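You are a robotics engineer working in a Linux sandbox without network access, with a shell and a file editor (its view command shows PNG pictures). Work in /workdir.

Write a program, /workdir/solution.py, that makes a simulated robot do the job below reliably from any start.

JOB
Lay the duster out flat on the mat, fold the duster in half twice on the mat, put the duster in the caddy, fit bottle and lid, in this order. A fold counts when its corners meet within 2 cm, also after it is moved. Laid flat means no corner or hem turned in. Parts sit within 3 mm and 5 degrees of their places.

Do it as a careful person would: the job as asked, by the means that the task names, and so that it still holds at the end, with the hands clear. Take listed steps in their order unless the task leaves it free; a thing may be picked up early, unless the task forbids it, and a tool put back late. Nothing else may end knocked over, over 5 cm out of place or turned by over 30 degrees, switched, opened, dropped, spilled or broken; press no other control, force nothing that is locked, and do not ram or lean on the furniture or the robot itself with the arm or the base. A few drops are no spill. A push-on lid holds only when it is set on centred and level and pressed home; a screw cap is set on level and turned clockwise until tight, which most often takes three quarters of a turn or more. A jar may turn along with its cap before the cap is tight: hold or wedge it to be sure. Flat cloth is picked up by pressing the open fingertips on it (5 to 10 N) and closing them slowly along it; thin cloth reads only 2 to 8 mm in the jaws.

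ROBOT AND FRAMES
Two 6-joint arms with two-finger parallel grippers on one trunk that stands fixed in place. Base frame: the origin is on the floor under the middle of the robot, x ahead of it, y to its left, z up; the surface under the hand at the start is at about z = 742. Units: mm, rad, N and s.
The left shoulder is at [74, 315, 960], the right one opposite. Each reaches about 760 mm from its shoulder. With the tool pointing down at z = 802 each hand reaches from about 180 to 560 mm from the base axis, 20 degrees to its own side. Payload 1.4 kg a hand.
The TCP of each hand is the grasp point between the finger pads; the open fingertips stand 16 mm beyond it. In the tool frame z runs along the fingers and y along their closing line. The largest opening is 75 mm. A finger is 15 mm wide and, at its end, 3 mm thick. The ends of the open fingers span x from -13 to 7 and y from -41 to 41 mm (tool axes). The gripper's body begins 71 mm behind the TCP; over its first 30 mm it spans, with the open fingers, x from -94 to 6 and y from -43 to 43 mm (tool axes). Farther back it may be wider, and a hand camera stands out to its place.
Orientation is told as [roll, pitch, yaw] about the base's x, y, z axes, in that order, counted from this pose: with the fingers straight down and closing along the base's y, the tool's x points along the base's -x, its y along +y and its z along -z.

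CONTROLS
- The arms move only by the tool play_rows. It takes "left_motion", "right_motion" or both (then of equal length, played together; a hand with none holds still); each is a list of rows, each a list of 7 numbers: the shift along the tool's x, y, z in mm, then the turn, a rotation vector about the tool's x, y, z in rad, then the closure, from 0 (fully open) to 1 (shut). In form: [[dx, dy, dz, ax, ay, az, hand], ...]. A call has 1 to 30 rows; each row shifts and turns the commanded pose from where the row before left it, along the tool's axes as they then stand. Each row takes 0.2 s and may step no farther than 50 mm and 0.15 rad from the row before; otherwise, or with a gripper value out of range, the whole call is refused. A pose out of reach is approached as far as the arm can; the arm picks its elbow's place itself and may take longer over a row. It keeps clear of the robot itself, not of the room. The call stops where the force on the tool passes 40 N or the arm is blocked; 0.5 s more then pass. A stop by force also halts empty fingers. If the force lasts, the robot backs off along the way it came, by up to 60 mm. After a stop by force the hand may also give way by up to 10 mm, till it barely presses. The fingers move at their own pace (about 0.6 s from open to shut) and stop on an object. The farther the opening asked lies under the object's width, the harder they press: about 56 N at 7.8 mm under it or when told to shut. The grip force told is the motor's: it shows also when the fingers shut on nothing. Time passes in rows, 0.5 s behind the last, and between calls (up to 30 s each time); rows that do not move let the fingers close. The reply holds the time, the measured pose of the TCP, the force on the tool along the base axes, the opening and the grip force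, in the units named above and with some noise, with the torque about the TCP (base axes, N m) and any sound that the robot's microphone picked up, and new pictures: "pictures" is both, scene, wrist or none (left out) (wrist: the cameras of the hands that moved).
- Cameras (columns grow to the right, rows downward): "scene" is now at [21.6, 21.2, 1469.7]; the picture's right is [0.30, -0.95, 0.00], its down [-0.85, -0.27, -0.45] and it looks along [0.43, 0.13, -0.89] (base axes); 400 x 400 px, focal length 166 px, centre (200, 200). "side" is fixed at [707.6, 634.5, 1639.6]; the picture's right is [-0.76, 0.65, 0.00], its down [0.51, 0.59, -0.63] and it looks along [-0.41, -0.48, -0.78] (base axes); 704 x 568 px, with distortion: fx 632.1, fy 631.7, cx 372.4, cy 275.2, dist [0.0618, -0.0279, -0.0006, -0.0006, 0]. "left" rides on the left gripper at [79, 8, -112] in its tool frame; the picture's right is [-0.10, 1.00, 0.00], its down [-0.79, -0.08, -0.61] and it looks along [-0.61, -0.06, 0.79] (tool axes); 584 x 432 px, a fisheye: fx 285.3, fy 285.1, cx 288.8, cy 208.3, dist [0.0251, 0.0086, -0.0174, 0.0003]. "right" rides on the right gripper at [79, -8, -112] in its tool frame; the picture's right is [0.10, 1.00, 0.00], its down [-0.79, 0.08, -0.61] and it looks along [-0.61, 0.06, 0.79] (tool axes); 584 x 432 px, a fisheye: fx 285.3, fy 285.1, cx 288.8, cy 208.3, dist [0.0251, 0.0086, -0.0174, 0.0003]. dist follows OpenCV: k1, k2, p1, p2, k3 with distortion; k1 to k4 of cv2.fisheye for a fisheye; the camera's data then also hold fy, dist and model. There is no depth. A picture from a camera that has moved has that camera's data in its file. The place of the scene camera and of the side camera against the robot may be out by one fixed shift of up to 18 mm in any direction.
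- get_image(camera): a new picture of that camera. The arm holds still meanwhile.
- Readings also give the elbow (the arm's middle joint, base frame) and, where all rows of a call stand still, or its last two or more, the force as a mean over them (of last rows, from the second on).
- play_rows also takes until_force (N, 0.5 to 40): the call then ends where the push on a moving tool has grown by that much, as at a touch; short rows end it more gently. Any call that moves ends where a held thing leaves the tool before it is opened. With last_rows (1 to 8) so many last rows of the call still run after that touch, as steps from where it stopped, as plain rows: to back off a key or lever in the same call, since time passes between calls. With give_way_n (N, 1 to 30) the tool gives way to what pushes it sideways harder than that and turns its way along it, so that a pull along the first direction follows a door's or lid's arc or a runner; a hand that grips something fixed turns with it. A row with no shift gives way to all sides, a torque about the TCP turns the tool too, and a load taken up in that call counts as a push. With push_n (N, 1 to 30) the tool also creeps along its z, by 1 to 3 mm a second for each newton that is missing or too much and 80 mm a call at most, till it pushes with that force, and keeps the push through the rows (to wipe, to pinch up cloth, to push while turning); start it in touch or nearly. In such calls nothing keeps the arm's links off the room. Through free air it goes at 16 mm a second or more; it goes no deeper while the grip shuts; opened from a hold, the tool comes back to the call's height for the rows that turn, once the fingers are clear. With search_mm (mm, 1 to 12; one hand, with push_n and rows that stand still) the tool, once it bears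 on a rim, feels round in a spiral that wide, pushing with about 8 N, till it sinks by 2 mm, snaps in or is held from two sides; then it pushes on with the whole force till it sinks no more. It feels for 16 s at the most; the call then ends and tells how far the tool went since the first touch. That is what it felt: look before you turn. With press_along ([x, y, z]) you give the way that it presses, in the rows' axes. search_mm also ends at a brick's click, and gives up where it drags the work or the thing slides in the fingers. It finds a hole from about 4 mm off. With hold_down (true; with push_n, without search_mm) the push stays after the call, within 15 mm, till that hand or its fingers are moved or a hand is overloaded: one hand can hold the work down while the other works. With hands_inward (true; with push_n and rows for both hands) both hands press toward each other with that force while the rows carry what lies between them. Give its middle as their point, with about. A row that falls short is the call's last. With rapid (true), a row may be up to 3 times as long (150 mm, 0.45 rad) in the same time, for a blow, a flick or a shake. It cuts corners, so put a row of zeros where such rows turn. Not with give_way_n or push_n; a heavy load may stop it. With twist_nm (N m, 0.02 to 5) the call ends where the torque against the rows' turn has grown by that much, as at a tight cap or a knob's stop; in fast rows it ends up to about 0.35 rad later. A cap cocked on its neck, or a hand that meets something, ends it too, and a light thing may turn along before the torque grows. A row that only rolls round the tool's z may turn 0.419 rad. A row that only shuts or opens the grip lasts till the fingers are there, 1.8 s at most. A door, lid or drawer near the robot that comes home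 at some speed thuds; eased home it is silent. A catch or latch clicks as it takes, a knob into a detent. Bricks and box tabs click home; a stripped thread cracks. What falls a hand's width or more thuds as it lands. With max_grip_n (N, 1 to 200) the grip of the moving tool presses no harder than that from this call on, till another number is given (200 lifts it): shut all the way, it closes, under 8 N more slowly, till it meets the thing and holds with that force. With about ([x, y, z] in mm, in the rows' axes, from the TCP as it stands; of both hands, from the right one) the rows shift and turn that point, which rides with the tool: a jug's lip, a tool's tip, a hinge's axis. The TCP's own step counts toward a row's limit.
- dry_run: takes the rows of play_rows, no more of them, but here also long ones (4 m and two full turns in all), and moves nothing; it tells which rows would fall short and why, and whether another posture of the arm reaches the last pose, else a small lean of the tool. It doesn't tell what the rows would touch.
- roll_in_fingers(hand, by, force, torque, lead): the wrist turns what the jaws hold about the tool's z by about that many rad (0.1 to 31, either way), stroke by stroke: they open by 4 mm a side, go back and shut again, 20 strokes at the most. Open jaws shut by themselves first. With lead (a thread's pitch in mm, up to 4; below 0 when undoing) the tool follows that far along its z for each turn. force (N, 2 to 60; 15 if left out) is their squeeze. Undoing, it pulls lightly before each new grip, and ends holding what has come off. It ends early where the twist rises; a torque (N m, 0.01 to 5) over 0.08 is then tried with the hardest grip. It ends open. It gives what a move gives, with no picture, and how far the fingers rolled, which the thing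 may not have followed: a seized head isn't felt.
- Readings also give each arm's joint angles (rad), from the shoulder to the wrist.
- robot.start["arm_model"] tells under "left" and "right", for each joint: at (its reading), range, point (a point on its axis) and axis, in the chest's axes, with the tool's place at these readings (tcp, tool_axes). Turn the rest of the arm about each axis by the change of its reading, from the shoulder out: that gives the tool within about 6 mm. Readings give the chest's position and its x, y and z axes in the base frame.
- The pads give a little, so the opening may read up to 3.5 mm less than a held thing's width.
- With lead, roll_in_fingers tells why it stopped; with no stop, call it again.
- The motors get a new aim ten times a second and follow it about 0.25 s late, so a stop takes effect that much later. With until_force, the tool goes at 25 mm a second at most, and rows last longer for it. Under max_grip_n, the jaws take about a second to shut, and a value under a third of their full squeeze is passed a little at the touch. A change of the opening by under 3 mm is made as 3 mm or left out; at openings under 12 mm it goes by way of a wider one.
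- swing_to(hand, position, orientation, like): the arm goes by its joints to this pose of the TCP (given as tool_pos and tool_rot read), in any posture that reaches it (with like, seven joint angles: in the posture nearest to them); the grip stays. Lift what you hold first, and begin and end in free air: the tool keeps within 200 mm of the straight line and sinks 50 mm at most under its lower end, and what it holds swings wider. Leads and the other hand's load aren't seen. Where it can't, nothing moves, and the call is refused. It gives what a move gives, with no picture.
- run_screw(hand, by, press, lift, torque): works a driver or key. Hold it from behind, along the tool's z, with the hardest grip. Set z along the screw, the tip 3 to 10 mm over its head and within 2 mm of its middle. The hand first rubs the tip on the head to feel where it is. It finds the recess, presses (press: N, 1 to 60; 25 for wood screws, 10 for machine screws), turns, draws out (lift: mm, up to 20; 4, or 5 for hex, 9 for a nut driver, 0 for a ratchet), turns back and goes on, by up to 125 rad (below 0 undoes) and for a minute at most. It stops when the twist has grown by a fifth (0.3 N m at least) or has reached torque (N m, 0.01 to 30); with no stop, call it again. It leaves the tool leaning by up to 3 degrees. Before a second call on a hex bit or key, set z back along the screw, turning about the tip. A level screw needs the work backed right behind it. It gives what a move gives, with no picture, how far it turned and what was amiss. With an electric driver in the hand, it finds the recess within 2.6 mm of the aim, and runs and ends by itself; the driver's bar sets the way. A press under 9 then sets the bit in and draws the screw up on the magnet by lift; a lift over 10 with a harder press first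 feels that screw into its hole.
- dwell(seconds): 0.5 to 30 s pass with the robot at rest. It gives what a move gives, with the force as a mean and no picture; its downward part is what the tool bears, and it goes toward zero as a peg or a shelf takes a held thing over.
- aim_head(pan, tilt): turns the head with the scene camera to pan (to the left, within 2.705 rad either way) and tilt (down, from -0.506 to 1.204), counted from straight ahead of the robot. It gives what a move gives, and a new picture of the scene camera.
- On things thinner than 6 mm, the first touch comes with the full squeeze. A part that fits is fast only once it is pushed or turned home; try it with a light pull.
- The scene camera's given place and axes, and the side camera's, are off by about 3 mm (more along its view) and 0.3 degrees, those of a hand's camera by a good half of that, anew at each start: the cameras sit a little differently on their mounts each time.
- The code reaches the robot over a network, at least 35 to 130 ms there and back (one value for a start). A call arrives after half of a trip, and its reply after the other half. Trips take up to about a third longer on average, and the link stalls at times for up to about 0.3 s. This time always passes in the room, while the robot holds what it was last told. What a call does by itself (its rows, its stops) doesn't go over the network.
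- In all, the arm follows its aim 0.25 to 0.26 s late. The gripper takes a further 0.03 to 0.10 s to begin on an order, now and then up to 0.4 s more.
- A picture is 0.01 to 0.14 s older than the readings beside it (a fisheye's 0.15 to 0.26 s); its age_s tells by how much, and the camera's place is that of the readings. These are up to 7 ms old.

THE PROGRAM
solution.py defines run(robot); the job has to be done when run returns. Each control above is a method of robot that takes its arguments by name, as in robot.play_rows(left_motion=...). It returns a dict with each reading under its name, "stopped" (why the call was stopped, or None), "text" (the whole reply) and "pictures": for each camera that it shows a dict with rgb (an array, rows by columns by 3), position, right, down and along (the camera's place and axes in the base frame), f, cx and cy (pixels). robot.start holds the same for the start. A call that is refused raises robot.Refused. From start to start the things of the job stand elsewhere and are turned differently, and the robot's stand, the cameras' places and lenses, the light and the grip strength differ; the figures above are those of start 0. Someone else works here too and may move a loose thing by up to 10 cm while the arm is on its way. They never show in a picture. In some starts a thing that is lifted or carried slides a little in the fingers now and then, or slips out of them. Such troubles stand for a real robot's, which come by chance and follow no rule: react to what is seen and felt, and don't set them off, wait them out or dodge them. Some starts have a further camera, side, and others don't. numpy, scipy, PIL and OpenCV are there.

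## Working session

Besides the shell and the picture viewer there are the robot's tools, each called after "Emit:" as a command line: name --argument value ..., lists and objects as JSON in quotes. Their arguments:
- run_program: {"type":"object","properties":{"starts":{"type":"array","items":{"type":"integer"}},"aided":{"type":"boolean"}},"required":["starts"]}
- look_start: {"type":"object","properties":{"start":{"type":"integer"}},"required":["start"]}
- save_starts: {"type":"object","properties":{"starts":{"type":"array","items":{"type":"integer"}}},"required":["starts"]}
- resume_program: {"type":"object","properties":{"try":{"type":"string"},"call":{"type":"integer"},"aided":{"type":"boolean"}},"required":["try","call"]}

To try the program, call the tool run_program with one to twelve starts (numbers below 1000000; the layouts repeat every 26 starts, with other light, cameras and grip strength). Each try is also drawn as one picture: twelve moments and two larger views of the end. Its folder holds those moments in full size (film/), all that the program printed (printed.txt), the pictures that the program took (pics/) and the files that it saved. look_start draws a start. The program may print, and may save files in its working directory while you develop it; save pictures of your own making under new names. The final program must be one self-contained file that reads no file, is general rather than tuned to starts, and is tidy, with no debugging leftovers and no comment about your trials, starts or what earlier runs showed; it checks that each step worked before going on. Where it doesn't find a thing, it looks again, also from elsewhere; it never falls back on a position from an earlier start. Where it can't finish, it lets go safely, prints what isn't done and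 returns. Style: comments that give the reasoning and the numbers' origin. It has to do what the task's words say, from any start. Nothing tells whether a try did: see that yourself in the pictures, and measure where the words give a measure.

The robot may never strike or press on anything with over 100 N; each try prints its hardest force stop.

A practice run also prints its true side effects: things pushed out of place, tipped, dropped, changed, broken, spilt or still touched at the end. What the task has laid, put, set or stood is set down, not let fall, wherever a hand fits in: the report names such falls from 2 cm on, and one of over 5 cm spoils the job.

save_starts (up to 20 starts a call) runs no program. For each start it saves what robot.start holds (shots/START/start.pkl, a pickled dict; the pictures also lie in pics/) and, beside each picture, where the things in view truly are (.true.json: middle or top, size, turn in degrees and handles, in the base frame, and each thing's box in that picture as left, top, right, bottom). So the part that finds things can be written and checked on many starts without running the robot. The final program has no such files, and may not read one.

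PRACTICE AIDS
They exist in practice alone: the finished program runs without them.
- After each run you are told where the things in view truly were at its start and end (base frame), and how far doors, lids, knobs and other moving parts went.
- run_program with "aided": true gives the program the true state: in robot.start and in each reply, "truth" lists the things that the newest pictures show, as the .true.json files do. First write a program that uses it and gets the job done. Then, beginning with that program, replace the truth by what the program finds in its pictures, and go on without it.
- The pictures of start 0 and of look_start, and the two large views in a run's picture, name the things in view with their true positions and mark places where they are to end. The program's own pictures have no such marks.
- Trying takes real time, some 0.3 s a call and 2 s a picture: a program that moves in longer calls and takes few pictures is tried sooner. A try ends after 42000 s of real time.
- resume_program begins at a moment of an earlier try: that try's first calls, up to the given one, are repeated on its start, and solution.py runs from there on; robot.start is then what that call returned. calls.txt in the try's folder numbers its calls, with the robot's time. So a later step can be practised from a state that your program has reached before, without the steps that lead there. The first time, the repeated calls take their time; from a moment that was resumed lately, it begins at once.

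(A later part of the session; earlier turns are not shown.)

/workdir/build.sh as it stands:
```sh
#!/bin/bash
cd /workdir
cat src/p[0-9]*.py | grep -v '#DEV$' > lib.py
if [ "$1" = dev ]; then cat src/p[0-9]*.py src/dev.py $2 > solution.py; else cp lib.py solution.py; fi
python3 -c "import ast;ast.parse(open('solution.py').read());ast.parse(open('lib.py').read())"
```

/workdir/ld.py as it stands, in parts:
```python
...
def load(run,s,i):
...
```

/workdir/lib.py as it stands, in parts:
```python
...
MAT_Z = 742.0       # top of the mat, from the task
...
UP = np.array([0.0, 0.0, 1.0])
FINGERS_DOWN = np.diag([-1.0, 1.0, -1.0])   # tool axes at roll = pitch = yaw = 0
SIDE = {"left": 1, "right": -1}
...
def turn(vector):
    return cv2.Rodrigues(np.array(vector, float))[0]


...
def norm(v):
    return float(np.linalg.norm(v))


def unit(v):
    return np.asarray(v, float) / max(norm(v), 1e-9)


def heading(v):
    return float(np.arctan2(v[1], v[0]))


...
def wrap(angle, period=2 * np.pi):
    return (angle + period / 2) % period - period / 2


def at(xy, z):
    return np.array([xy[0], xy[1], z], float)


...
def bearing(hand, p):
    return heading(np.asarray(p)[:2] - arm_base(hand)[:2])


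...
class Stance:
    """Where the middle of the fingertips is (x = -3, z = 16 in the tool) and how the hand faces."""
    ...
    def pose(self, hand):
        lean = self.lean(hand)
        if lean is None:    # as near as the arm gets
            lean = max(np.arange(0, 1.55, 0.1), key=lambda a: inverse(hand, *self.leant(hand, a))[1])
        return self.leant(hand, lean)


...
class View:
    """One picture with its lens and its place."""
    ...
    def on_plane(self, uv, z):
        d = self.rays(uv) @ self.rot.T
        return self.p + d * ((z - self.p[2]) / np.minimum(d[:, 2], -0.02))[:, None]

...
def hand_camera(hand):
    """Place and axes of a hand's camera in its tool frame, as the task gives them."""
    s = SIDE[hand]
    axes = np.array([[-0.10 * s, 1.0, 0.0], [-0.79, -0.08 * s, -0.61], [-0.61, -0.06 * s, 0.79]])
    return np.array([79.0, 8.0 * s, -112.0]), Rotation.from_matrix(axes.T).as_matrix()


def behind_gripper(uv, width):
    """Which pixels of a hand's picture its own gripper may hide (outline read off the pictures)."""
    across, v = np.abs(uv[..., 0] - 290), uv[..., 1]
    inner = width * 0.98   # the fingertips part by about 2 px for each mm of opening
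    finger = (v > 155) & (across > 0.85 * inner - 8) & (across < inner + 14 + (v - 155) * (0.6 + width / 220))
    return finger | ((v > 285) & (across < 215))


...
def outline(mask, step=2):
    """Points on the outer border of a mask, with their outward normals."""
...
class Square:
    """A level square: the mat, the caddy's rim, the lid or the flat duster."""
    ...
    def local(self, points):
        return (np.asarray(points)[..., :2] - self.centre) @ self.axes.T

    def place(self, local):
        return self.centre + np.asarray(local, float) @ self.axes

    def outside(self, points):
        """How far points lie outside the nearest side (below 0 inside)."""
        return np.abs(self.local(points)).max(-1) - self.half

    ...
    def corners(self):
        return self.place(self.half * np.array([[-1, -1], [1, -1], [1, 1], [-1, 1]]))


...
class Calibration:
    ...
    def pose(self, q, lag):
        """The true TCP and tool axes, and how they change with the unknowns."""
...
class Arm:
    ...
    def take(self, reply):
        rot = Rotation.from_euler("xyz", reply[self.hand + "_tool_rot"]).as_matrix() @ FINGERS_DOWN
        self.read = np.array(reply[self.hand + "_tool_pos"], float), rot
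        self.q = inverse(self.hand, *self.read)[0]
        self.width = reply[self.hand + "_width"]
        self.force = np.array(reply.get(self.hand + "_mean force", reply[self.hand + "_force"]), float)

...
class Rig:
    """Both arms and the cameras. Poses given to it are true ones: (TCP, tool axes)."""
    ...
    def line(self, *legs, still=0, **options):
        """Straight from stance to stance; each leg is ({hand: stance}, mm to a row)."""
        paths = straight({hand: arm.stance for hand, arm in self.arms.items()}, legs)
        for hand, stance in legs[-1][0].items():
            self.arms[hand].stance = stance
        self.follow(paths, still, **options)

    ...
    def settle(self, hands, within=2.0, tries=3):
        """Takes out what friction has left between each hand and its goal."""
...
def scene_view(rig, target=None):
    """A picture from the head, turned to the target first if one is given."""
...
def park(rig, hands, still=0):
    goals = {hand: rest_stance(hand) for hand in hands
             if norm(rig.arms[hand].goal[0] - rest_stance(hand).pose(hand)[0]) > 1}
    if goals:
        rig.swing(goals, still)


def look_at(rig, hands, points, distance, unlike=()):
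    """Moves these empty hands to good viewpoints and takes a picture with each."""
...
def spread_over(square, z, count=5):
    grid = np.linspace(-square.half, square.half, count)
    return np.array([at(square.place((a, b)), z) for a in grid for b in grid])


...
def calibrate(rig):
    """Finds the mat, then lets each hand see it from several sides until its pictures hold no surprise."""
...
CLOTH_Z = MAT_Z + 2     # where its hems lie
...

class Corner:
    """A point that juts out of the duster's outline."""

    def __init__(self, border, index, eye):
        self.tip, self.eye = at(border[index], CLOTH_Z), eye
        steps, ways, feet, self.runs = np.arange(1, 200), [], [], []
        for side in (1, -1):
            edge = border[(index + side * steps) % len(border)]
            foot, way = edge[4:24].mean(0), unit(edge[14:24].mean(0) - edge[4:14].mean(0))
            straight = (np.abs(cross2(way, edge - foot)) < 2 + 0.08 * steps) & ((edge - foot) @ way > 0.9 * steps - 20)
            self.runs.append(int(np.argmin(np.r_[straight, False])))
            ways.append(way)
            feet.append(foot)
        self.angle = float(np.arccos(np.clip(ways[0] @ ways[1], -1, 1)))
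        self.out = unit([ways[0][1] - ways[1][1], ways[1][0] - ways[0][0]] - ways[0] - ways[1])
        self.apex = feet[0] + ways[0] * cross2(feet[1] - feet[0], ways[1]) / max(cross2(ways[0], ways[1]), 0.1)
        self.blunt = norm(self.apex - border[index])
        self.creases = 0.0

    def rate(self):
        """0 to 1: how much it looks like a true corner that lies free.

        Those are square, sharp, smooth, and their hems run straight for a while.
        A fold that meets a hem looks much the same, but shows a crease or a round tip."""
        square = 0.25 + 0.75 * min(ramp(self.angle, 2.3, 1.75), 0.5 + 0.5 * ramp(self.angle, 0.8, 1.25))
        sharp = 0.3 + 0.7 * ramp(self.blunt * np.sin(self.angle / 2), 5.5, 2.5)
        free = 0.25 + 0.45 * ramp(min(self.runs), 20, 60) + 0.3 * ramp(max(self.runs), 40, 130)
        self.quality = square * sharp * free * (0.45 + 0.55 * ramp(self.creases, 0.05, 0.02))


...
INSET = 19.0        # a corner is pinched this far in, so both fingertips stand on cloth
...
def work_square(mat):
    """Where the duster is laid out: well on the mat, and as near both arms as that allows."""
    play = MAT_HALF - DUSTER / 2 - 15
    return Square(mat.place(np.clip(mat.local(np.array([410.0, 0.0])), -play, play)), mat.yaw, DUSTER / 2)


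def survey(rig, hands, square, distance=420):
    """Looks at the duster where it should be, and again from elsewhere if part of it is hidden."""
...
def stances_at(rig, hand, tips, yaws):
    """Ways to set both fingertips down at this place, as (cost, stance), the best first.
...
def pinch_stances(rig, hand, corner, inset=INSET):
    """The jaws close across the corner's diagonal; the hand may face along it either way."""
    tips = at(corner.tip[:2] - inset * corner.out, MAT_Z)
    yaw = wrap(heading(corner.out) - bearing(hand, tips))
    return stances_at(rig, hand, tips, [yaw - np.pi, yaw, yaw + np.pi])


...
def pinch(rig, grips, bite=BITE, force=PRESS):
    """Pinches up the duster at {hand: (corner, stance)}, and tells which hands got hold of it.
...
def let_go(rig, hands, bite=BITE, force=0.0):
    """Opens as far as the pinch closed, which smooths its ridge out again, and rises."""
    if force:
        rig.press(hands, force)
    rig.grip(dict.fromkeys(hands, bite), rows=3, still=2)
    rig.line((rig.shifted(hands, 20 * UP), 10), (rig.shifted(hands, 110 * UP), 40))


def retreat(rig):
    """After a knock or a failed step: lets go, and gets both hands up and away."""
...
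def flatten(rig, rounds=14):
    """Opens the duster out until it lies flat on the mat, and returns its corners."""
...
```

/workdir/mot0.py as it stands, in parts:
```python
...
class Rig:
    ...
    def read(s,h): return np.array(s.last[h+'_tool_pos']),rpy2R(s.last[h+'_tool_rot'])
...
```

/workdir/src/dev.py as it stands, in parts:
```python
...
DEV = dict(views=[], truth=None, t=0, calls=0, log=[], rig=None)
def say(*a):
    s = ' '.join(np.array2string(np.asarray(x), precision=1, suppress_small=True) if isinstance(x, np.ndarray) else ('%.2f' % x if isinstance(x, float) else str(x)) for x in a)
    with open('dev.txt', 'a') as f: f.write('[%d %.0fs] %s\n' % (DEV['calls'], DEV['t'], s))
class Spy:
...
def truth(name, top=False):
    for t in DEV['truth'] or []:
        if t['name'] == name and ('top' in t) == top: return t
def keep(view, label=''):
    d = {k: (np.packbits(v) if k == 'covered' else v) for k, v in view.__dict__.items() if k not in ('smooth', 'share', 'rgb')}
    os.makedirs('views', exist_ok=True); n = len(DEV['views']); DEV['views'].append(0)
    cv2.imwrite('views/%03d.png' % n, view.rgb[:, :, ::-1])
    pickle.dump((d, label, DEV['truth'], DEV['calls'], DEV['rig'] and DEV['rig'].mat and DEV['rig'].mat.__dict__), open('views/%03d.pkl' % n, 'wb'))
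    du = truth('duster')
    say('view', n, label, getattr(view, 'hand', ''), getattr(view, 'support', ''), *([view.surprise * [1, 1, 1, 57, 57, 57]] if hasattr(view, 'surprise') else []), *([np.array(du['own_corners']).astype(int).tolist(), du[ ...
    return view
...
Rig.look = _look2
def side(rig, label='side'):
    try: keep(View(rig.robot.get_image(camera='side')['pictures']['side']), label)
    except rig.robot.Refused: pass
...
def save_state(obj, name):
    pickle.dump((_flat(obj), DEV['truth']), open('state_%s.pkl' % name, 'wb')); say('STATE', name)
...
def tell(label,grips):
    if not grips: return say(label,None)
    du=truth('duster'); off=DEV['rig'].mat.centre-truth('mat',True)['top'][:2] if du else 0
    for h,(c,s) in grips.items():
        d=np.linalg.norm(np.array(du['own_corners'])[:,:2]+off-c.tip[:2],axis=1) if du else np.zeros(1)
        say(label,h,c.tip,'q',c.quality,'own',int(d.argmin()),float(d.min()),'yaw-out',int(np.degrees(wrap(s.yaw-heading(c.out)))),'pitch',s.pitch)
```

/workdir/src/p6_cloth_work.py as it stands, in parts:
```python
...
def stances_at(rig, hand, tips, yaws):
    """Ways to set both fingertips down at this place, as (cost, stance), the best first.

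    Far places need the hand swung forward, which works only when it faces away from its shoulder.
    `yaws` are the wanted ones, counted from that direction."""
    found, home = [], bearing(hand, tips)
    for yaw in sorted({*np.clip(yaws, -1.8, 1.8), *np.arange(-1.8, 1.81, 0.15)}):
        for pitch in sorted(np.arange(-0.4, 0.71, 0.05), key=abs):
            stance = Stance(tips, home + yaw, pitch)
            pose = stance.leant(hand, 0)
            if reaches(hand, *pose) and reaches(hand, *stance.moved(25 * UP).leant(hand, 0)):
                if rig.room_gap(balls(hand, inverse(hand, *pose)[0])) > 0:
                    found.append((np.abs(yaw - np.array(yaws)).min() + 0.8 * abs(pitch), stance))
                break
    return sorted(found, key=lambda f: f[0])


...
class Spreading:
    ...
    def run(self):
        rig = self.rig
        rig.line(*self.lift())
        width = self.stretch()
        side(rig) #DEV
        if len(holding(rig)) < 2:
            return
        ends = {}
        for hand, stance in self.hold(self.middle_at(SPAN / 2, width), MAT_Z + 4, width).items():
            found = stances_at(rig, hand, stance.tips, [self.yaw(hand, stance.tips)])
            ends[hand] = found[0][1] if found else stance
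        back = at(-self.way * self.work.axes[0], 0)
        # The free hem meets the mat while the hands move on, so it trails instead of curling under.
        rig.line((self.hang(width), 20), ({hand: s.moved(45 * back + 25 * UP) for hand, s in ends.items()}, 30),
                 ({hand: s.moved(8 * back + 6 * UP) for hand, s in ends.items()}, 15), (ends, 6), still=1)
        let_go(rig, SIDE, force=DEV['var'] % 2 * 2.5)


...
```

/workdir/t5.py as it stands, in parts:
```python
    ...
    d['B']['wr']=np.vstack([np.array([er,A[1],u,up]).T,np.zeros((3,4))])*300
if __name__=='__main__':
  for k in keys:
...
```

```bash
cd /workdir && sed -i 's/^def side(rig/def side_view(rig/' src/dev.py && sed -i 's/        side(rig) #DEV/        side_view(rig) #DEV/' src/p6_cloth_work.py && python3 - <<'E'
p='src/p5_cloth_sight.py'; s=open(p).read()
s=s.replace('''class Corner:
    """A point that juts out of the duster's outline."""
''','''class Spot:
    """A point of the duster's outline, the way out of the cloth there, and where it was seen from."""

    def __init__(self, tip, out, eye):
        self.tip, self.out, self.eye = at(tip, CLOTH_Z), out, eye


class Corner(Spot):
    """A point that juts out of the duster's outline."""
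''').replace('''        self.tip, self.eye = at(border[index], CLOTH_Z), eye
        steps,''','''        steps,''').replace('''        self.out = unit([ways[0][1] - ways[1][1], ways[1][0] - ways[0][0]] - ways[0] - ways[1])
''','''        super().__init__(border[index], unit([ways[0][1] - ways[1][1], ways[1][0] - ways[0][0]] - ways[0] - ways[1]), eye)
''')
open(p,'w').write(s)
E
cat > e4.py <<'E'
def carry(rig, ends, height):
    starts={h:rig.arms[h].stance for h in ends}
    def between(share,z):
        return {h:Stance(at(starts[h].tips+(e.tips-starts[h].tips)*share,MAT_Z+z),starts[h].yaw+wrap(e.yaw-starts[h].yaw)*share,starts[h].pitch+(e.pitch-starts[h].pitch)*share) for h,e in ends.items()}
    rig.line((between(.2,.65*height),25),(between(.42,height),25),(between(.58,height),25),(between(.85,.5*height),25),(between(.98,20),15),still=1)
    rig.settle(ends,tries=1)
    rig.line((ends,7),still=1)
def report(rig,label):
    c=np.array(truth('duster')['own_corners']); say(label,np.array([np.linalg.norm(c[i]-c[j]) for i in range(4) for j in range(i)]),'top',truth('duster')['top_z'])
def run(robot):
    robot=Spy(robot); rig=Rig(robot); calibrate(rig); var=DEV['var']
    off=rig.mat.centre-truth('mat',True)['top'][:2]; say('mat off',off,rig.mat.yaw)
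    T=lambda n,top=False:np.array(truth(n,top)['top' if top else 'centre'][:2])+off
    if not os.environ.get('QUICK'):
      try:
        park(rig,SIDE)
        for t in (rig.mat.place((0,400)),rig.mat.place((0,-300))): keep(scene_view(rig,t),'scene')
        for h,pts,d in (('left',spread_over(Square(rig.mat.place((60,380)),0,190),760),450),('left',spread_over(Square(T('caddy lid'),0,110),760),300),('left',spread_over(Square(T('polish bottle'),0,50),790),300),('right',spread_over(Square(T('caddy'),0,120),780),330)):
            vs=[]
            for _ in range(1 if d==450 else 2): vs+=look_at(rig,[h],pts,d,unlike=vs)
        scene_view(rig,rig.mat.centre)
      except Failed as e: say('FAILED look',e)
    try:
        NR,FR,FL,NL=flatten(rig,7)
    except Failed as e:
        say('FAILED',e); survey(rig,SIDE,work_square(rig.mat)); return
    report(rig,'FLAT'); save_state(rig,'flat')
    G={h:(c,pinch_stances(rig,h,c)[0][1]) for h,c in (('left',FL),('right',FR))}; tell('fold',G)
    if len(pinch(rig,G))<2: say('MISSED'); retreat(rig); return
    ends={}
    for h,c in (('left',NL),('right',NR)):
        tips=at(c.tip[:2]-INSET*c.out,MAT_Z+5)
        ends[h]=stances_at(rig,h,tips,[wrap(rig.arms[h].stance.yaw-bearing(h,tips))+SIDE[h]*0.8])[0][1]
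    carry(rig,ends,110); side_view(rig); let_go(rig,SIDE)
    sq=Square((NR.tip+NL.tip)[:2]*.375+(FR.tip+FL.tip)[:2]*.125,0,150)
    d=survey(rig,SIDE,sq,380); report(rig,'FOLD1'); save_state(rig,'fold1')
    if not .42<d.spread<.6: say('spread',d.spread); return
    r=cv2.boxPoints(cv2.minAreaRect(d.border.astype(np.float32))); r=r[np.argsort(r[:,1])]
    a,b=r[2:].mean(0),r[:2].mean(0); out=unit(a-b); spot=Spot(a,out,d.corners[0].eye); h='left'
    mode=(var//2)%2; ins=(12,19)[mode]; tips=at(a-ins*out,MAT_Z); yaw=heading(-out)+mode*np.pi/2
    g=stances_at(rig,h,tips,[wrap(yaw-bearing(h,tips))])[0][1]
    if mode==0: g=Stance(tips,yaw,0.55)
    say('mode',mode); park(rig,['right'])
    if not pinch(rig,{h:(spot,g)}): say('MISSED'); retreat(rig); return
    say('width',rig.arms[h].width); side_view(rig)
    tips=at(b+ins*out,MAT_Z+8); carry(rig,{h:stances_at(rig,h,tips,[wrap(yaw-bearing(h,tips))])[0][1]},110); side_view(rig); let_go(rig,[h])
    d=survey(rig,SIDE,Square(b+75*out,0,110),330); report(rig,'FOLD2'); save_state(rig,'fold2')
    if not .2<d.spread<.33: say('spread',d.spread); return
    r=cv2.boxPoints(cv2.minAreaRect(d.border.astype(np.float32))); a=r[np.argmin(r.sum(1))]; out=unit(a-r.mean(0)); h='right'
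    spot=Spot(a,out,d.corners[0].eye); park(rig,['left'])
    if not pinch(rig,{h:(spot,pinch_stances(rig,h,spot,26)[0][1])},bite=38,force=8): say('MISSED'); retreat(rig); return
    say('width',rig.arms[h].width); c=T('caddy',True); s=rig.arms[h].stance; dg=np.ones(2)
    S=lambda xy,z:{h:Stance(at(xy,z),np.pi/4)}
    rig.line((S(r.mean(0),900),25),(S(r.mean(0)+30*dg,1005),30),(S(c+72*dg,1005),35),(S(c+72*dg,945),25),still=2); side_view(rig)
    rig.line((S(c-45*dg,775),25),(S(c-57*dg,756),10),still=1); side_view(rig)
    let_go(rig,[h],26); vs=[]
    for _ in range(2): vs+=look_at(rig,[h],spread_over(Square(c,0,110),770),300,unlike=vs)
    report(rig,'CADDY'); park(rig,SIDE,1); save_state(rig,'caddy')
E
cat > mock.py <<'E'
"""Kinematic stand-in for smoke tests: python3 mock.py START"""
import sys,os,pickle,json,glob,runpy,numpy as np,cv2
from scipy.spatial.transform import Rotation
import lib
from lib import *
class Refused(Exception): pass
class Mock:
    Refused=Refused
    def __init__(s,n):
        s.start=pickle.load(open(f'/workdir/shots/{n}/start.pkl','rb')); s.t=0; s.T={}
        for f in glob.glob(f'/workdir/shots/{n}/pics/*.true.json'):
            j=json.load(open(f)); j=j if isinstance(j,list) else [v for v in j.values() if isinstance(v,list)][0]
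            for t in j: s.T[t['name']+('T' if 'top' in t else '')]=t
        s.start['truth']=list(s.T.values()); s.mat=Square(s.T['matT']['top'],0,210)
        s.pose={h:(np.array(s.start[h+'_tool_pos']),Rotation.from_euler('xyz',s.start[h+'_tool_rot']).as_matrix()@FINGERS_DOWN) for h in SIDE}
        s.w={h:75. for h in SIDE}; s.held={h:False for h in SIDE}; s.scene=s.start['pictures']['scene']; s.k=0
        c=np.array(s.T['duster']['centre'][:2]); w=work_square(s.mat).centre
        s.shapes=[c+np.array([(-60,-60),(10,-110),(60,-30),(50,70),(-10,100),(-60,40)]),
                  w+np.array([(150,-150),(150,150),(-20,60),(-150,-150)]), w+np.array([(150,-150),(150,150),(-80,150),(-150,60),(-150,-150)]),
                  w+np.array([(150,-150),(150,150),(-150,150),(-150,-150)]), w+np.array([(0,-150),(0,150),(-150,150),(-150,-150)]),w+np.array([(0,-150),(0,0),(-150,0),(-150,-150)]),w+np.array([(0,0),(0,1),(1,0)])]
        s.poly=s.shapes[0]
    def reply(s,**k):
        r=dict(t=s.t,stopped=None,text='',pictures={},truth=list(s.T.values()))
        for h in SIDE:
            p,R=s.pose[h]; r[h+'_tool_pos']=p.tolist(); r[h+'_tool_rot']=Rotation.from_matrix(R@FINGERS_DOWN).as_euler('xyz').tolist(); r[h+'_width']=s.w[h]; r[h+'_force']=[0,0,0]
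        if all(s.held.values()) and s.pose['left'][0][2]>1000:
            d=s.pose['left'][0]-s.pose['right'][0]; over=max(norm(d)-275,0)/2
            for h in SIDE: r[h+'_tool_pos']=(s.pose[h][0]-SIDE[h]*unit(d)*over).tolist()
        r.update(k); return r
    def play_rows(s,**k):
        for h in SIDE:
            rows=k.get(h+'_motion')
            if not rows: continue
            assert len(rows)<=30
            for r in rows:
                assert norm(r[:3])<=50 and norm(r[3:6])<=.15 and 0<=r[6]<=1,r
                p,R=s.pose[h]; s.pose[h]=p+R@r[:3],R@turn(r[3:6]); w=75*(1-r[6])
                if w<1 and s.w[h]>2 and p[2]<790: s.held[h]=True
                if w>5 and s.held[h]:
                    s.held[h]=False
                    if not any(s.held.values()): s.k=min(s.k+1,len(s.shapes)-1); s.poly=s.shapes[s.k]
                s.w[h]=max(w,1.6*s.held[h])
            n=len(rows)
        s.t+=.2*n+.6
        if sum(s.held.values())==1 and s.k==0 and s.t>0:
            h=[h for h in SIDE if s.held[h]][0]; p=s.pose[h][0][:2]; d=unit(s.mat.centre+(0,0)-p); e=np.array([-d[1],d[0]])
            if abs(s.mat.local(p)[1])>170: s.poly=np.array([p,p+d*260+e*75,p+d*390,p+d*290-e*50])
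        return s.reply()
    def render(s,pic,hand=None):
        pic=dict(pic); v=View(pic); H,W=v.rgb.shape[:2]; uv=np.stack(np.meshgrid(np.arange(W),np.arange(H)),-1)
        P=v.on_plane(uv.reshape(-1,2),742); im=np.full((H*W,3),(150,155,160),np.float32)
        o=s.mat.outside(P); a=np.clip(.5-o/1.5,0,1)[:,None]; im=im*(1-a)+a*np.array((50,90,150))
        m=np.zeros((2000,2000),np.uint8); cv2.fillPoly(m,[np.round((s.poly+(0,400))*2).astype(np.int32)[:,::-1].copy()],1)
        P=v.on_plane(uv.reshape(-1,2),744); I=np.clip(np.round((P[:,:2]+(0,400))*2),0,1999).astype(int); im[m[I[:,0],I[:,1]]>0]=(200,180,40)
        im=im.reshape(H,W,3)
        if hand: im[behind_gripper(uv,s.w[hand])]=40
        pic['rgb']=im.astype(np.uint8); return pic
    def get_image(s,camera):
        if camera=='side': raise Refused()
        if camera=='scene': return s.reply(pictures={'scene':s.render(s.scene)})
        pic=dict(s.start['pictures'][camera]); off,M=hand_camera(camera); p,R=s.pose[camera]; A=R@M
        pic.update(position=p+R@off,right=A[:,0],down=A[:,1],along=A[:,2])
        return s.reply(pictures={camera:s.render(pic,camera)})
    def aim_head(s,pan,tilt):
        A=turn(pan*UP)@turn([0,tilt,0])@np.array([[0,0,1],[-1,0,0],[0,-1,0]]); s.scene=dict(s.scene,right=A[:,0],down=A[:,1],along=A[:,2]); s.t+=1
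        return s.get_image('scene')
if __name__=='__main__':
    n=int(sys.argv[1]); d=f'/tmp/mock_start{n}'; os.system(f'rm -rf {d}; mkdir {d}'); m=Mock(n); os.chdir(d)
    runpy.run_path('/workdir/solution.py')['run'](m); print(n,'ended',m.t)
E
./build.sh dev e4.py; time python3 mock.py 0; grep -v ' view ' /tmp/mock_start0/dev.txt | cut -c1-200
```

```text
0 ended 238.9999999999998
[8 12s] mat off [-0. -0.] -0.00
[29 43s] ROUND 0 spread 0.20 true 0.20 top 810.00 unseen 0 [0.93, 0.8, 0.51, 0.34, 0.24, 0.24] False
[29 43s] pair 0.20 0.20
[30 47s] grips left [476.2  12.7 743.4] q 0.93 own 1 13.39 yaw-out 0 pitch 0.05
[38 57s] held ['left'] [1.6, 0.0]
[42 71s] second right [455.  -63.2 744. ] q 0.71 own 1 92.07 yaw-out 0 pitch -0.00
[50 82s] held ['left', 'right'] [1.6, 1.6]
[52 87s] stretch 373.10 264.89 [0. 0. 0.] [0. 0. 0.]
[58 99s] ROUND 1 spread 0.63 true 0.20 top 810.00 unseen 0 [0.9, 0.84, 0.83, 0.1] False
[58 99s] pair 0.86 0.10
[58 99s] grips left [559.5 202.3 741.7] q 0.84 own 3 29.56 yaw-out -174 pitch -0.00
[58 99s] grips right [558.6 -93.9 744. ] q 0.90 own 1 144.47 yaw-out 0 pitch 0.35
[67 109s] held ['left', 'right'] [1.6, 1.6]
[69 114s] stretch 277.29 262.61 [0. 0. 0.] [0. 0. 0.]
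[75 125s] ROUND 2 spread 0.96 true 0.20 top 810.00 unseen 0 [1.0, 1.0, 0.9, 0.3, 0.25] False
[75 125s] pair 0.93 0.04
[75 125s] grips left [559. 203. 744.] q 1.00 own 3 29.06 yaw-out -159 pitch -0.00
[75 125s] grips right [558.1 -94.5 744. ] q 0.90 own 1 144.67 yaw-out 0 pitch 0.35
[84 136s] held ['left', 'right'] [1.6, 1.6]
[86 140s] stretch 280.81 262.15 [0. 0. 0.] [0. 0. 0.]
[92 151s] ROUND 3 spread 1.00 true 0.20 top 810.00 unseen 0 [1.0, 1.0, 0.9, 0.9] True
[92 151s] FLAT [ 83.7  82.9 160.8 116.6 183.5  76.6] top 810.00
[92 151s] STATE flat
[92 151s] fold left [559.7 203.  742.7] q 1.00 own 3 29.77 yaw-out -159 pitch -0.00
[92 151s] fold right [558.1 -94.5 744. ] q 0.90 own 1 144.67 yaw-out 0 pitch 0.35
[109 175s] FOLD1 [ 83.7  82.9 160.8 116.6 183.5  76.6] top 810.00
[109 175s] STATE fold1
[109 175s] mode 0
[118 188s] width 1.60
[126 203s] FOLD2 [ 83.7  82.9 160.8 116.6 183.5  76.6] top 810.00
[126 203s] STATE fold2
[135 218s] width 1.60
[143 235s] CADDY [ 83.7  82.9 160.8 116.6 183.5  76.6] top 810.00
[144 239s] STATE caddy
real	0m34.718s
user	0m41.723s
sys	0m1.103s
```

```bash
cd /workdir && for s in 3 9; do (python3 mock.py $s 2>&1 | tail -5; grep -v ' view ' /tmp/mock_start$s/dev.txt | grep -E "FAIL|MISS|grips|second|fold |CADDY" | cut -c1-140) > /tmp/m$s.txt & done; wait; for s in 5 11; do (python3 mock.py $s 2>&1 | tail -5; grep -v ' view ' /tmp/mock_start$s/dev.txt | grep -E "FAIL|MISS|CADDY" | cut -c1-140) > /tmp/m$s.txt & done; wait; cat /tmp/m3.txt /tmp/m9.txt /tmp/m5.txt /tmp/m11.txt
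```

```text
3 ended 245.19999999999985
[30 45s] grips right [ 396.  -139.8  742.9] q 0.93 own 1 32.48 yaw-out -180 pitch -0.00
[42 74s] second left [449.7 116.5 744. ] q 0.66 own 3 81.31 yaw-out -179 pitch -0.00
[59 103s] grips left [559.2 142.2 743.7] q 0.85 own 3 173.96 yaw-out -179 pitch -0.00
[59 103s] grips right [ 558.5 -154.4  743.7] q 1.00 own 1 181.06 yaw-out 167 pitch -0.00
[77 130s] grips left [558.4 143.9 744. ] q 0.90 own 3 174.27 yaw-out -167 pitch -0.00
[77 130s] grips right [ 559.4 -153.8  743.5] q 1.00 own 1 181.76 yaw-out 166 pitch -0.00
[95 158s] fold left [558.8 143.6 744. ] q 0.90 own 3 174.40 yaw-out -168 pitch -0.00
[95 158s] fold right [ 559.3 -153.6  744. ] q 1.00 own 1 181.57 yaw-out 166 pitch -0.00
[146 243s] CADDY [ 69.4  70.1 127.8  90.1 155.9  82.5] top 801.00
9 ended 260.9999999999999
[30 42s] grips left [607.7  61.4 743.1] q 0.92 own 1 13.79 yaw-out 7 pitch 0.65
[42 68s] second right [518.7  88.6 744. ] q 0.23 own 1 92.31 yaw-out -180 pitch 0.60
[60 103s] grips left [633.8 252.2 744.2] q 0.87 own 3 19.91 yaw-out -4 pitch 0.60
[60 103s] grips right [634.  -44.2 743.8] q 1.00 own 1 121.62 yaw-out 35 pitch 0.70
[79 136s] grips left [631.4 251.4 747.3] q 1.00 own 3 18.45 yaw-out 0 pitch 0.45
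[79 136s] grips right [633.9 -43.2 742.9] q 1.00 own 1 120.64 yaw-out 35 pitch 0.70
[98 170s] fold left [631.6 251.5 747. ] q 1.00 own 3 18.59 yaw-out 0 pitch 0.45
[98 170s] fold right [634.3 -43.1 742.9] q 1.00 own 1 120.60 yaw-out 35 pitch 0.70
[149 257s] CADDY [ 90.2  82.3 161.4 107.5 188.2  38.4] top 804.00
5 ended 275.19999999999993
[148 273s] CADDY [ 92.1  43.9 132.7  97.2 178.1  74. ] top 794.00
11 ended 263.19999999999993
[148 260s] CADDY [ 87.   69.  149.4 105.7 182.8  39.1] top 813.00
```

```bash
cd /workdir && sed -i 's/np.arange(-0.4, 0.71, 0.05)/np.arange(-0.4, 0.81, 0.05)/' src/p6_cloth_work.py && ./build.sh dev e4.py
```

```text
(no output)
```

Emit:
run_program --starts '[0,1,2,3,4,5,6,7,8,9,10,11]' --aided true

```text
start 0: the program ran to its end; ended at 456 s after 218 calls; force stops 0; side effects: none; picture: runs/009_start0/film.png
truly, at the start (base frame, mm): duster middle [467.0, 121.0, 766.0], its own corners [[461.0, 108.0, 743.0], [478.0, 26.0, 743.0], [466.0, 182.0, 780.0], [530.0, 202.0, 743.0]], 20% lying open; mat top [380.0, 100.0, 742.0], turned -90.0 degrees; caddy top [340.0, -245.0, 744.0], turned -90.0 degrees; polish bottle middle [534.0, 366.0, 792.0], turned 109.0 degrees; caddy lid middle [282.0, 457.0, 760.0], turned -96.0 degrees; caddy middle [364.0, -245.0, 767.0], turned -90.0 degrees
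truly, at the end (base frame, mm): duster middle [314.0, 119.0, 745.0], its own corners [[250.0, -91.0, 757.0], [441.0, 122.0, 745.0], [257.0, 328.0, 758.0], [446.0, 113.0, 746.0]], 48% lying open; mat top [380.0, 100.0, 742.0], turned -90.0 degrees; caddy top [340.0, -245.0, 744.0], turned -90.0 degrees; polish bottle middle [534.0, 366.0, 792.0], turned 109.0 degrees; caddy lid middle [282.0, 457.0, 760.0], turned -96.0 degrees; caddy middle [364.0, -245.0, 767.0], turned -90.0 degrees

start 1: the program ran to its end; ended at 349 s after 171 calls; force stops 0; side effects: none; picture: runs/009_start1/film.png
truly, at the start (base frame, mm): duster middle [525.0, 111.0, 762.0], its own corners [[526.0, 112.0, 743.0], [572.0, 33.0, 743.0], [507.0, 166.0, 758.0], [540.0, 235.0, 744.0]], 23% lying open; mat top [480.0, 100.0, 742.0], turned -90.0 degrees; caddy top [440.0, -245.0, 744.0], turned -90.0 degrees; polish bottle middle [554.0, 347.0, 792.0], turned 99.0 degrees; caddy lid middle [420.0, 531.0, 760.0], turned -156.0 degrees; caddy middle [464.0, -245.0, 767.0], turned -90.0 degrees
truly, at the end (base frame, mm): duster middle [387.0, 122.0, 752.0], its own corners [[497.0, 144.0, 752.0], [343.0, 30.0, 743.0], [306.0, 310.0, 748.0], [384.0, 94.0, 759.0]], 39% lying open; mat top [480.0, 100.0, 742.0], turned -90.0 degrees; caddy top [440.0, -245.0, 744.0], turned -90.0 degrees; polish bottle middle [554.0, 347.0, 792.0], turned 99.0 degrees; caddy lid middle [420.0, 531.0, 760.0], turned -156.0 degrees; caddy middle [464.0, -245.0, 767.0], turned -90.0 degrees

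start 2: the program ran to its end; ended at 430 s after 205 calls; force stops 0; side effects: none; picture: runs/009_start2/film.png
truly, at the start (base frame, mm): duster middle [542.0, 91.0, 765.0], its own corners [[535.0, 91.0, 743.0], [545.0, -10.0, 750.0], [521.0, 119.0, 774.0], [565.0, 200.0, 744.0]], 22% lying open; mat top [480.0, 100.0, 742.0], turned -90.0 degrees; caddy top [440.0, -245.0, 744.0], turned -90.0 degrees; polish bottle middle [553.0, 457.0, 792.0], turned -142.0 degrees; caddy lid middle [397.0, 516.0, 760.0], turned -178.0 degrees; caddy middle [464.0, -245.0, 767.0], turned -90.0 degrees
truly, at the end (base frame, mm): duster middle [389.0, 29.0, 750.0], its own corners [[281.0, 194.0, 754.0], [281.0, -65.0, 743.0], [456.0, -83.0, 768.0], [529.0, 109.0, 743.0]], 69% lying open; mat top [480.0, 100.0, 742.0], turned -90.0 degrees; caddy top [440.0, -245.0, 744.0], turned -90.0 degrees; polish bottle middle [553.0, 457.0, 792.0], turned -142.0 degrees; caddy lid middle [397.0, 516.0, 760.0], turned -178.0 degrees; caddy middle [464.0, -245.0, 767.0], turned -90.0 degrees

start 3: the program ran to its end; ended at 399 s after 185 calls; force stops 0; side effects: none; picture: runs/009_start3/film.png
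truly, at the start (base frame, mm): duster middle [386.0, -31.0, 763.0], its own corners [[382.0, -41.0, 743.0], [383.0, -110.0, 750.0], [350.0, 10.0, 779.0], [417.0, 42.0, 743.0]], 21% lying open; mat top [380.0, -50.0, 742.0], turned -90.0 degrees; caddy top [340.0, -395.0, 744.0], turned -90.0 degrees; polish bottle middle [560.0, 243.0, 792.0], turned -115.0 degrees; caddy lid middle [325.0, 324.0, 760.0], turned -91.0 degrees; caddy middle [364.0, -395.0, 767.0], turned -90.0 degrees
truly, at the end (base frame, mm): duster middle [330.0, -112.0, 749.0], its own corners [[339.0, -45.0, 744.0], [413.0, 56.0, 743.0], [395.0, -56.0, 745.0], [301.0, -232.0, 772.0]], 44% lying open; mat top [380.0, -50.0, 742.0], turned -90.0 degrees; caddy top [340.0, -395.0, 744.0], turned -90.0 degrees; polish bottle middle [560.0, 243.0, 792.0], turned -115.0 degrees; caddy lid middle [325.0, 324.0, 760.0], turned -91.0 degrees

start 4: the program ran to its end; ended at 398 s after 189 calls; force stops 0; side effects: none; picture: runs/009_start4/film.png
truly, at the start (base frame, mm): duster middle [530.0, -29.0, 764.0], its own corners [[512.0, -37.0, 746.0], [493.0, -127.0, 743.0], [572.0, 23.0, 767.0], [587.0, 59.0, 743.0]], 25% lying open; mat top [430.0, 0.0, 742.0], turned -90.0 degrees; caddy top [390.0, -345.0, 744.0], turned -90.0 degrees; polish bottle middle [546.0, 307.0, 792.0], turned -159.0 degrees; caddy lid middle [359.0, 375.0, 760.0], turned -109.0 degrees; caddy middle [414.0, -345.0, 767.0], turned -90.0 degrees
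truly, at the end (base frame, mm): duster middle [354.0, 55.0, 750.0], its own corners [[304.0, 181.0, 776.0], [432.0, 15.0, 760.0], [440.0, -112.0, 750.0], [449.0, 103.0, 743.0]], 42% lying open; mat top [430.0, 0.0, 742.0], turned -90.0 degrees; caddy top [390.0, -345.0, 744.0], turned -90.0 degrees; polish bottle middle [546.0, 307.0, 792.0], turned -159.0 degrees; caddy lid middle [359.0, 375.0, 760.0], turned -109.0 degrees

start 5: the program ran to its end; ended at 281 s after 149 calls; force stops 2, the hardest at 51 N; side effects: lc lid on the floor; picture: runs/009_start5/film.png
truly, at the start (base frame, mm): duster middle [405.0, 96.0, 761.0], its own corners [[407.0, 100.0, 743.0], [412.0, 8.0, 743.0], [405.0, 139.0, 763.0], [465.0, 178.0, 744.0]], 21% lying open; mat top [380.0, 150.0, 742.0], turned -90.0 degrees; caddy top [340.0, -195.0, 744.0], turned -90.0 degrees; polish bottle middle [290.0, 602.0, 792.0], turned 86.0 degrees; caddy lid middle [307.0, 418.0, 761.0], turned 178.0 degrees; caddy middle [364.0, -195.0, 767.0], turned -90.0 degrees
truly, at the end (base frame, mm): duster middle [406.0, 267.0, 751.0], its own corners [[561.0, 272.0, 743.0], [457.0, 251.0, 744.0], [222.0, 205.0, 743.0], [468.0, 183.0, 743.0]], 39% lying open; mat top [380.0, 150.0, 742.0], turned -90.0 degrees; caddy top [340.0, -195.0, 744.0], turned -90.0 degrees; polish bottle middle [290.0, 602.0, 792.0], turned 86.0 degrees; caddy lid middle [-335.0, 80.0, 20.0], turned 163.0 degrees; leaflet middle [721.0, 262.0, 873.0], turned -80.0 degrees
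while opening out the duster: stopped in row 25 (right hand): the arm was blocked; the commanded pose is now the measured one
while opening out the duster: stopped in row 7 (left hand): the force on the tool passed its limit at 50 N (the readings are from after the stop); the commanded pose is now the measured one
while opening out the duster: stopped in row 5 (left hand): the force on the tool passed its limit at 51 N (the readings are from after the stop); the commanded pose is now the measured one

start 6: the program ran to its end; ended at 417 s after 202 calls; force stops 0; side effects: none; picture: runs/009_start6/film.png
truly, at the start (base frame, mm): duster middle [467.0, 32.0, 763.0], its own corners [[451.0, 24.0, 746.0], [493.0, -43.0, 761.0], [436.0, 91.0, 767.0], [462.0, 144.0, 744.0]], 20% lying open; mat top [480.0, 50.0, 742.0], turned -90.0 degrees; caddy top [440.0, -295.0, 744.0], turned -90.0 degrees; polish bottle middle [507.0, 321.0, 792.0], turned 44.0 degrees; caddy lid middle [517.0, 499.0, 760.0], turned 166.0 degrees; caddy middle [464.0, -295.0, 767.0], turned -90.0 degrees
truly, at the end (base frame, mm): duster middle [528.0, -141.0, 760.0], its own corners [[365.0, -93.0, 743.0], [597.0, -170.0, 751.0], [607.0, -126.0, 743.0], [576.0, -165.0, 745.0]], 27% lying open; mat top [480.0, 50.0, 742.0], turned -90.0 degrees; caddy top [440.0, -295.0, 744.0], turned -90.0 degrees; polish bottle middle [507.0, 321.0, 792.0], turned 44.0 degrees; caddy lid middle [517.0, 499.0, 760.0], turned 166.0 degrees; caddy middle [464.0, -295.0, 767.0], turned -90.0 degrees
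while opening out the duster: stopped in row 27 (left hand): the arm was blocked; the commanded pose is now the measured one

start 7: the program ran to its end; ended at 302 s after 146 calls; force stops 1, the hardest at 46 N; side effects: none; picture: runs/009_start7/film.png
truly, at the start (base frame, mm): duster middle [399.0, 77.0, 761.0], its own corners [[392.0, 62.0, 743.0], [414.0, -21.0, 746.0], [360.0, 146.0, 772.0], [415.0, 189.0, 743.0]], 25% lying open; mat top [380.0, 100.0, 742.0], turned -90.0 degrees; caddy top [340.0, -245.0, 744.0], turned -90.0 degrees; polish bottle middle [583.0, 399.0, 792.0], turned 11.0 degrees; caddy lid middle [336.0, 450.0, 760.0], turned 46.0 degrees; caddy middle [364.0, -245.0, 767.0], turned -90.0 degrees
truly, at the end (base frame, mm): duster middle [360.0, 73.0, 747.0], its own corners [[545.0, -3.0, 743.0], [266.0, -80.0, 749.0], [216.0, 195.0, 743.0], [423.0, 49.0, 745.0]], 66% lying open; mat top [380.0, 100.0, 742.0], turned -90.0 degrees; caddy top [340.0, -245.0, 744.0], turned -90.0 degrees; polish bottle middle [583.0, 399.0, 792.0], turned 11.0 degrees; caddy lid middle [336.0, 450.0, 760.0], turned 46.0 degrees; caddy middle [364.0, -245.0, 767.0], turned -90.0 degrees
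while opening out the duster: stopped in row 8 (left hand): the force on the tool passed its limit at 46 N (the readings are from after the stop); the commanded pose is now the measured one

start 8: the program ran to its end; ended at 516 s after 239 calls; force stops 0; side effects: none; picture: runs/009_start8/film.png
truly, at the start (base frame, mm): duster middle [508.0, 116.0, 766.0], its own corners [[512.0, 105.0, 743.0], [532.0, 33.0, 746.0], [475.0, 153.0, 775.0], [523.0, 207.0, 744.0]], 20% lying open; mat top [430.0, 50.0, 742.0], turned -90.0 degrees; caddy top [390.0, -295.0, 744.0], turned -90.0 degrees; polish bottle middle [706.0, 302.0, 792.0], turned 102.0 degrees; caddy lid middle [423.0, 431.0, 760.0], turned 166.0 degrees; caddy middle [414.0, -295.0, 767.0], turned -90.0 degrees
truly, at the end (base frame, mm): duster middle [323.0, 71.0, 746.0], its own corners [[270.0, -141.0, 743.0], [415.0, 75.0, 749.0], [261.0, 275.0, 762.0], [454.0, 72.0, 751.0]], 48% lying open; mat top [430.0, 50.0, 742.0], turned -90.0 degrees; caddy top [390.0, -295.0, 744.0], turned -90.0 degrees; polish bottle middle [706.0, 302.0, 792.0], turned 102.0 degrees; caddy lid middle [423.0, 431.0, 760.0], turned 166.0 degrees; caddy middle [414.0, -295.0, 767.0], turned -90.0 degrees

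start 9: the program ran to its end; ended at 408 s after 192 calls; force stops 0; side effects: none; picture: runs/009_start9/film.png
truly, at the start (base frame, mm): duster middle [598.0, 169.0, 762.0], its own corners [[583.0, 161.0, 743.0], [610.0, 75.0, 747.0], [609.0, 235.0, 768.0], [617.0, 263.0, 743.0]], 24% lying open; mat top [530.0, 150.0, 742.0], turned -90.0 degrees; caddy top [490.0, -195.0, 744.0], turned -90.0 degrees; polish bottle middle [708.0, 423.0, 792.0], turned 168.0 degrees; caddy lid middle [445.0, 467.0, 761.0], turned -143.0 degrees; caddy middle [514.0, -195.0, 767.0], turned -90.0 degrees
truly, at the end (base frame, mm): duster middle [472.0, 114.0, 750.0], its own corners [[514.0, 224.0, 743.0], [337.0, 232.0, 743.0], [341.0, -32.0, 756.0], [581.0, -21.0, 743.0]], 72% lying open; mat top [530.0, 150.0, 742.0], turned -90.0 degrees; caddy top [490.0, -195.0, 744.0], turned -90.0 degrees; polish bottle middle [708.0, 423.0, 792.0], turned 168.0 degrees; caddy lid middle [445.0, 467.0, 761.0], turned -143.0 degrees; caddy middle [514.0, -195.0, 767.0], turned -90.0 degrees; leaflet middle [864.0, 133.0, 873.0], turned -90.0 degrees

start 10: the program ran to its end; ended at 430 s after 214 calls; force stops 0; side effects: none; picture: runs/009_start10/film.png
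truly, at the start (base frame, mm): duster middle [447.0, 104.0, 764.0], its own corners [[449.0, 103.0, 744.0], [510.0, 50.0, 743.0], [449.0, 167.0, 769.0], [445.0, 226.0, 743.0]], 20% lying open; mat top [480.0, 100.0, 742.0], turned -90.0 degrees; caddy top [440.0, -245.0, 744.0], turned -90.0 degrees; polish bottle middle [564.0, 494.0, 792.0], turned -88.0 degrees; caddy lid middle [418.0, 580.0, 760.0], turned -96.0 degrees; caddy middle [464.0, -245.0, 767.0], turned -90.0 degrees
truly, at the end (base frame, mm): duster middle [346.0, 111.0, 749.0], its own corners [[304.0, -99.0, 748.0], [466.0, 132.0, 747.0], [293.0, 224.0, 782.0], [415.0, 130.0, 764.0]], 36% lying open; mat top [480.0, 100.0, 742.0], turned -90.0 degrees; caddy top [440.0, -245.0, 744.0], turned -90.0 degrees; polish bottle middle [564.0, 494.0, 792.0], turned -88.0 degrees; caddy lid middle [418.0, 580.0, 760.0], turned -96.0 degrees; caddy middle [464.0, -245.0, 767.0], turned -90.0 degrees

start 11: the program ran to its end; ended at 435 s after 208 calls; force stops 0; side effects: none; picture: runs/009_start11/film.png
truly, at the start (base frame, mm): duster middle [580.0, 109.0, 765.0], its own corners [[586.0, 107.0, 743.0], [646.0, 44.0, 743.0], [573.0, 174.0, 753.0], [574.0, 212.0, 744.0]], 23% lying open; mat top [530.0, 100.0, 742.0], turned -90.0 degrees; caddy top [490.0, -245.0, 744.0], turned -90.0 degrees; polish bottle middle [754.0, 393.0, 792.0], turned 179.0 degrees; caddy lid middle [492.0, 443.0, 760.0], turned -14.0 degrees; caddy middle [514.0, -245.0, 767.0], turned -90.0 degrees
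truly, at the end (base frame, mm): duster middle [585.0, 79.0, 748.0], its own corners [[647.0, -106.0, 743.0], [470.0, 54.0, 743.0], [643.0, 222.0, 751.0], [457.0, 66.0, 743.0]], 39% lying open; mat top [530.0, 100.0, 742.0], turned -90.0 degrees; caddy top [490.0, -245.0, 744.0], turned -90.0 degrees; polish bottle middle [754.0, 393.0, 792.0], turned 179.0 degrees; caddy lid middle [492.0, 443.0, 760.0], turned -14.0 degrees; leaflet middle [866.0, 124.0, 873.0], turned -89.0 degrees; caddy middle [514.0, -245.0, 767.0], turned -90.0 degrees
```

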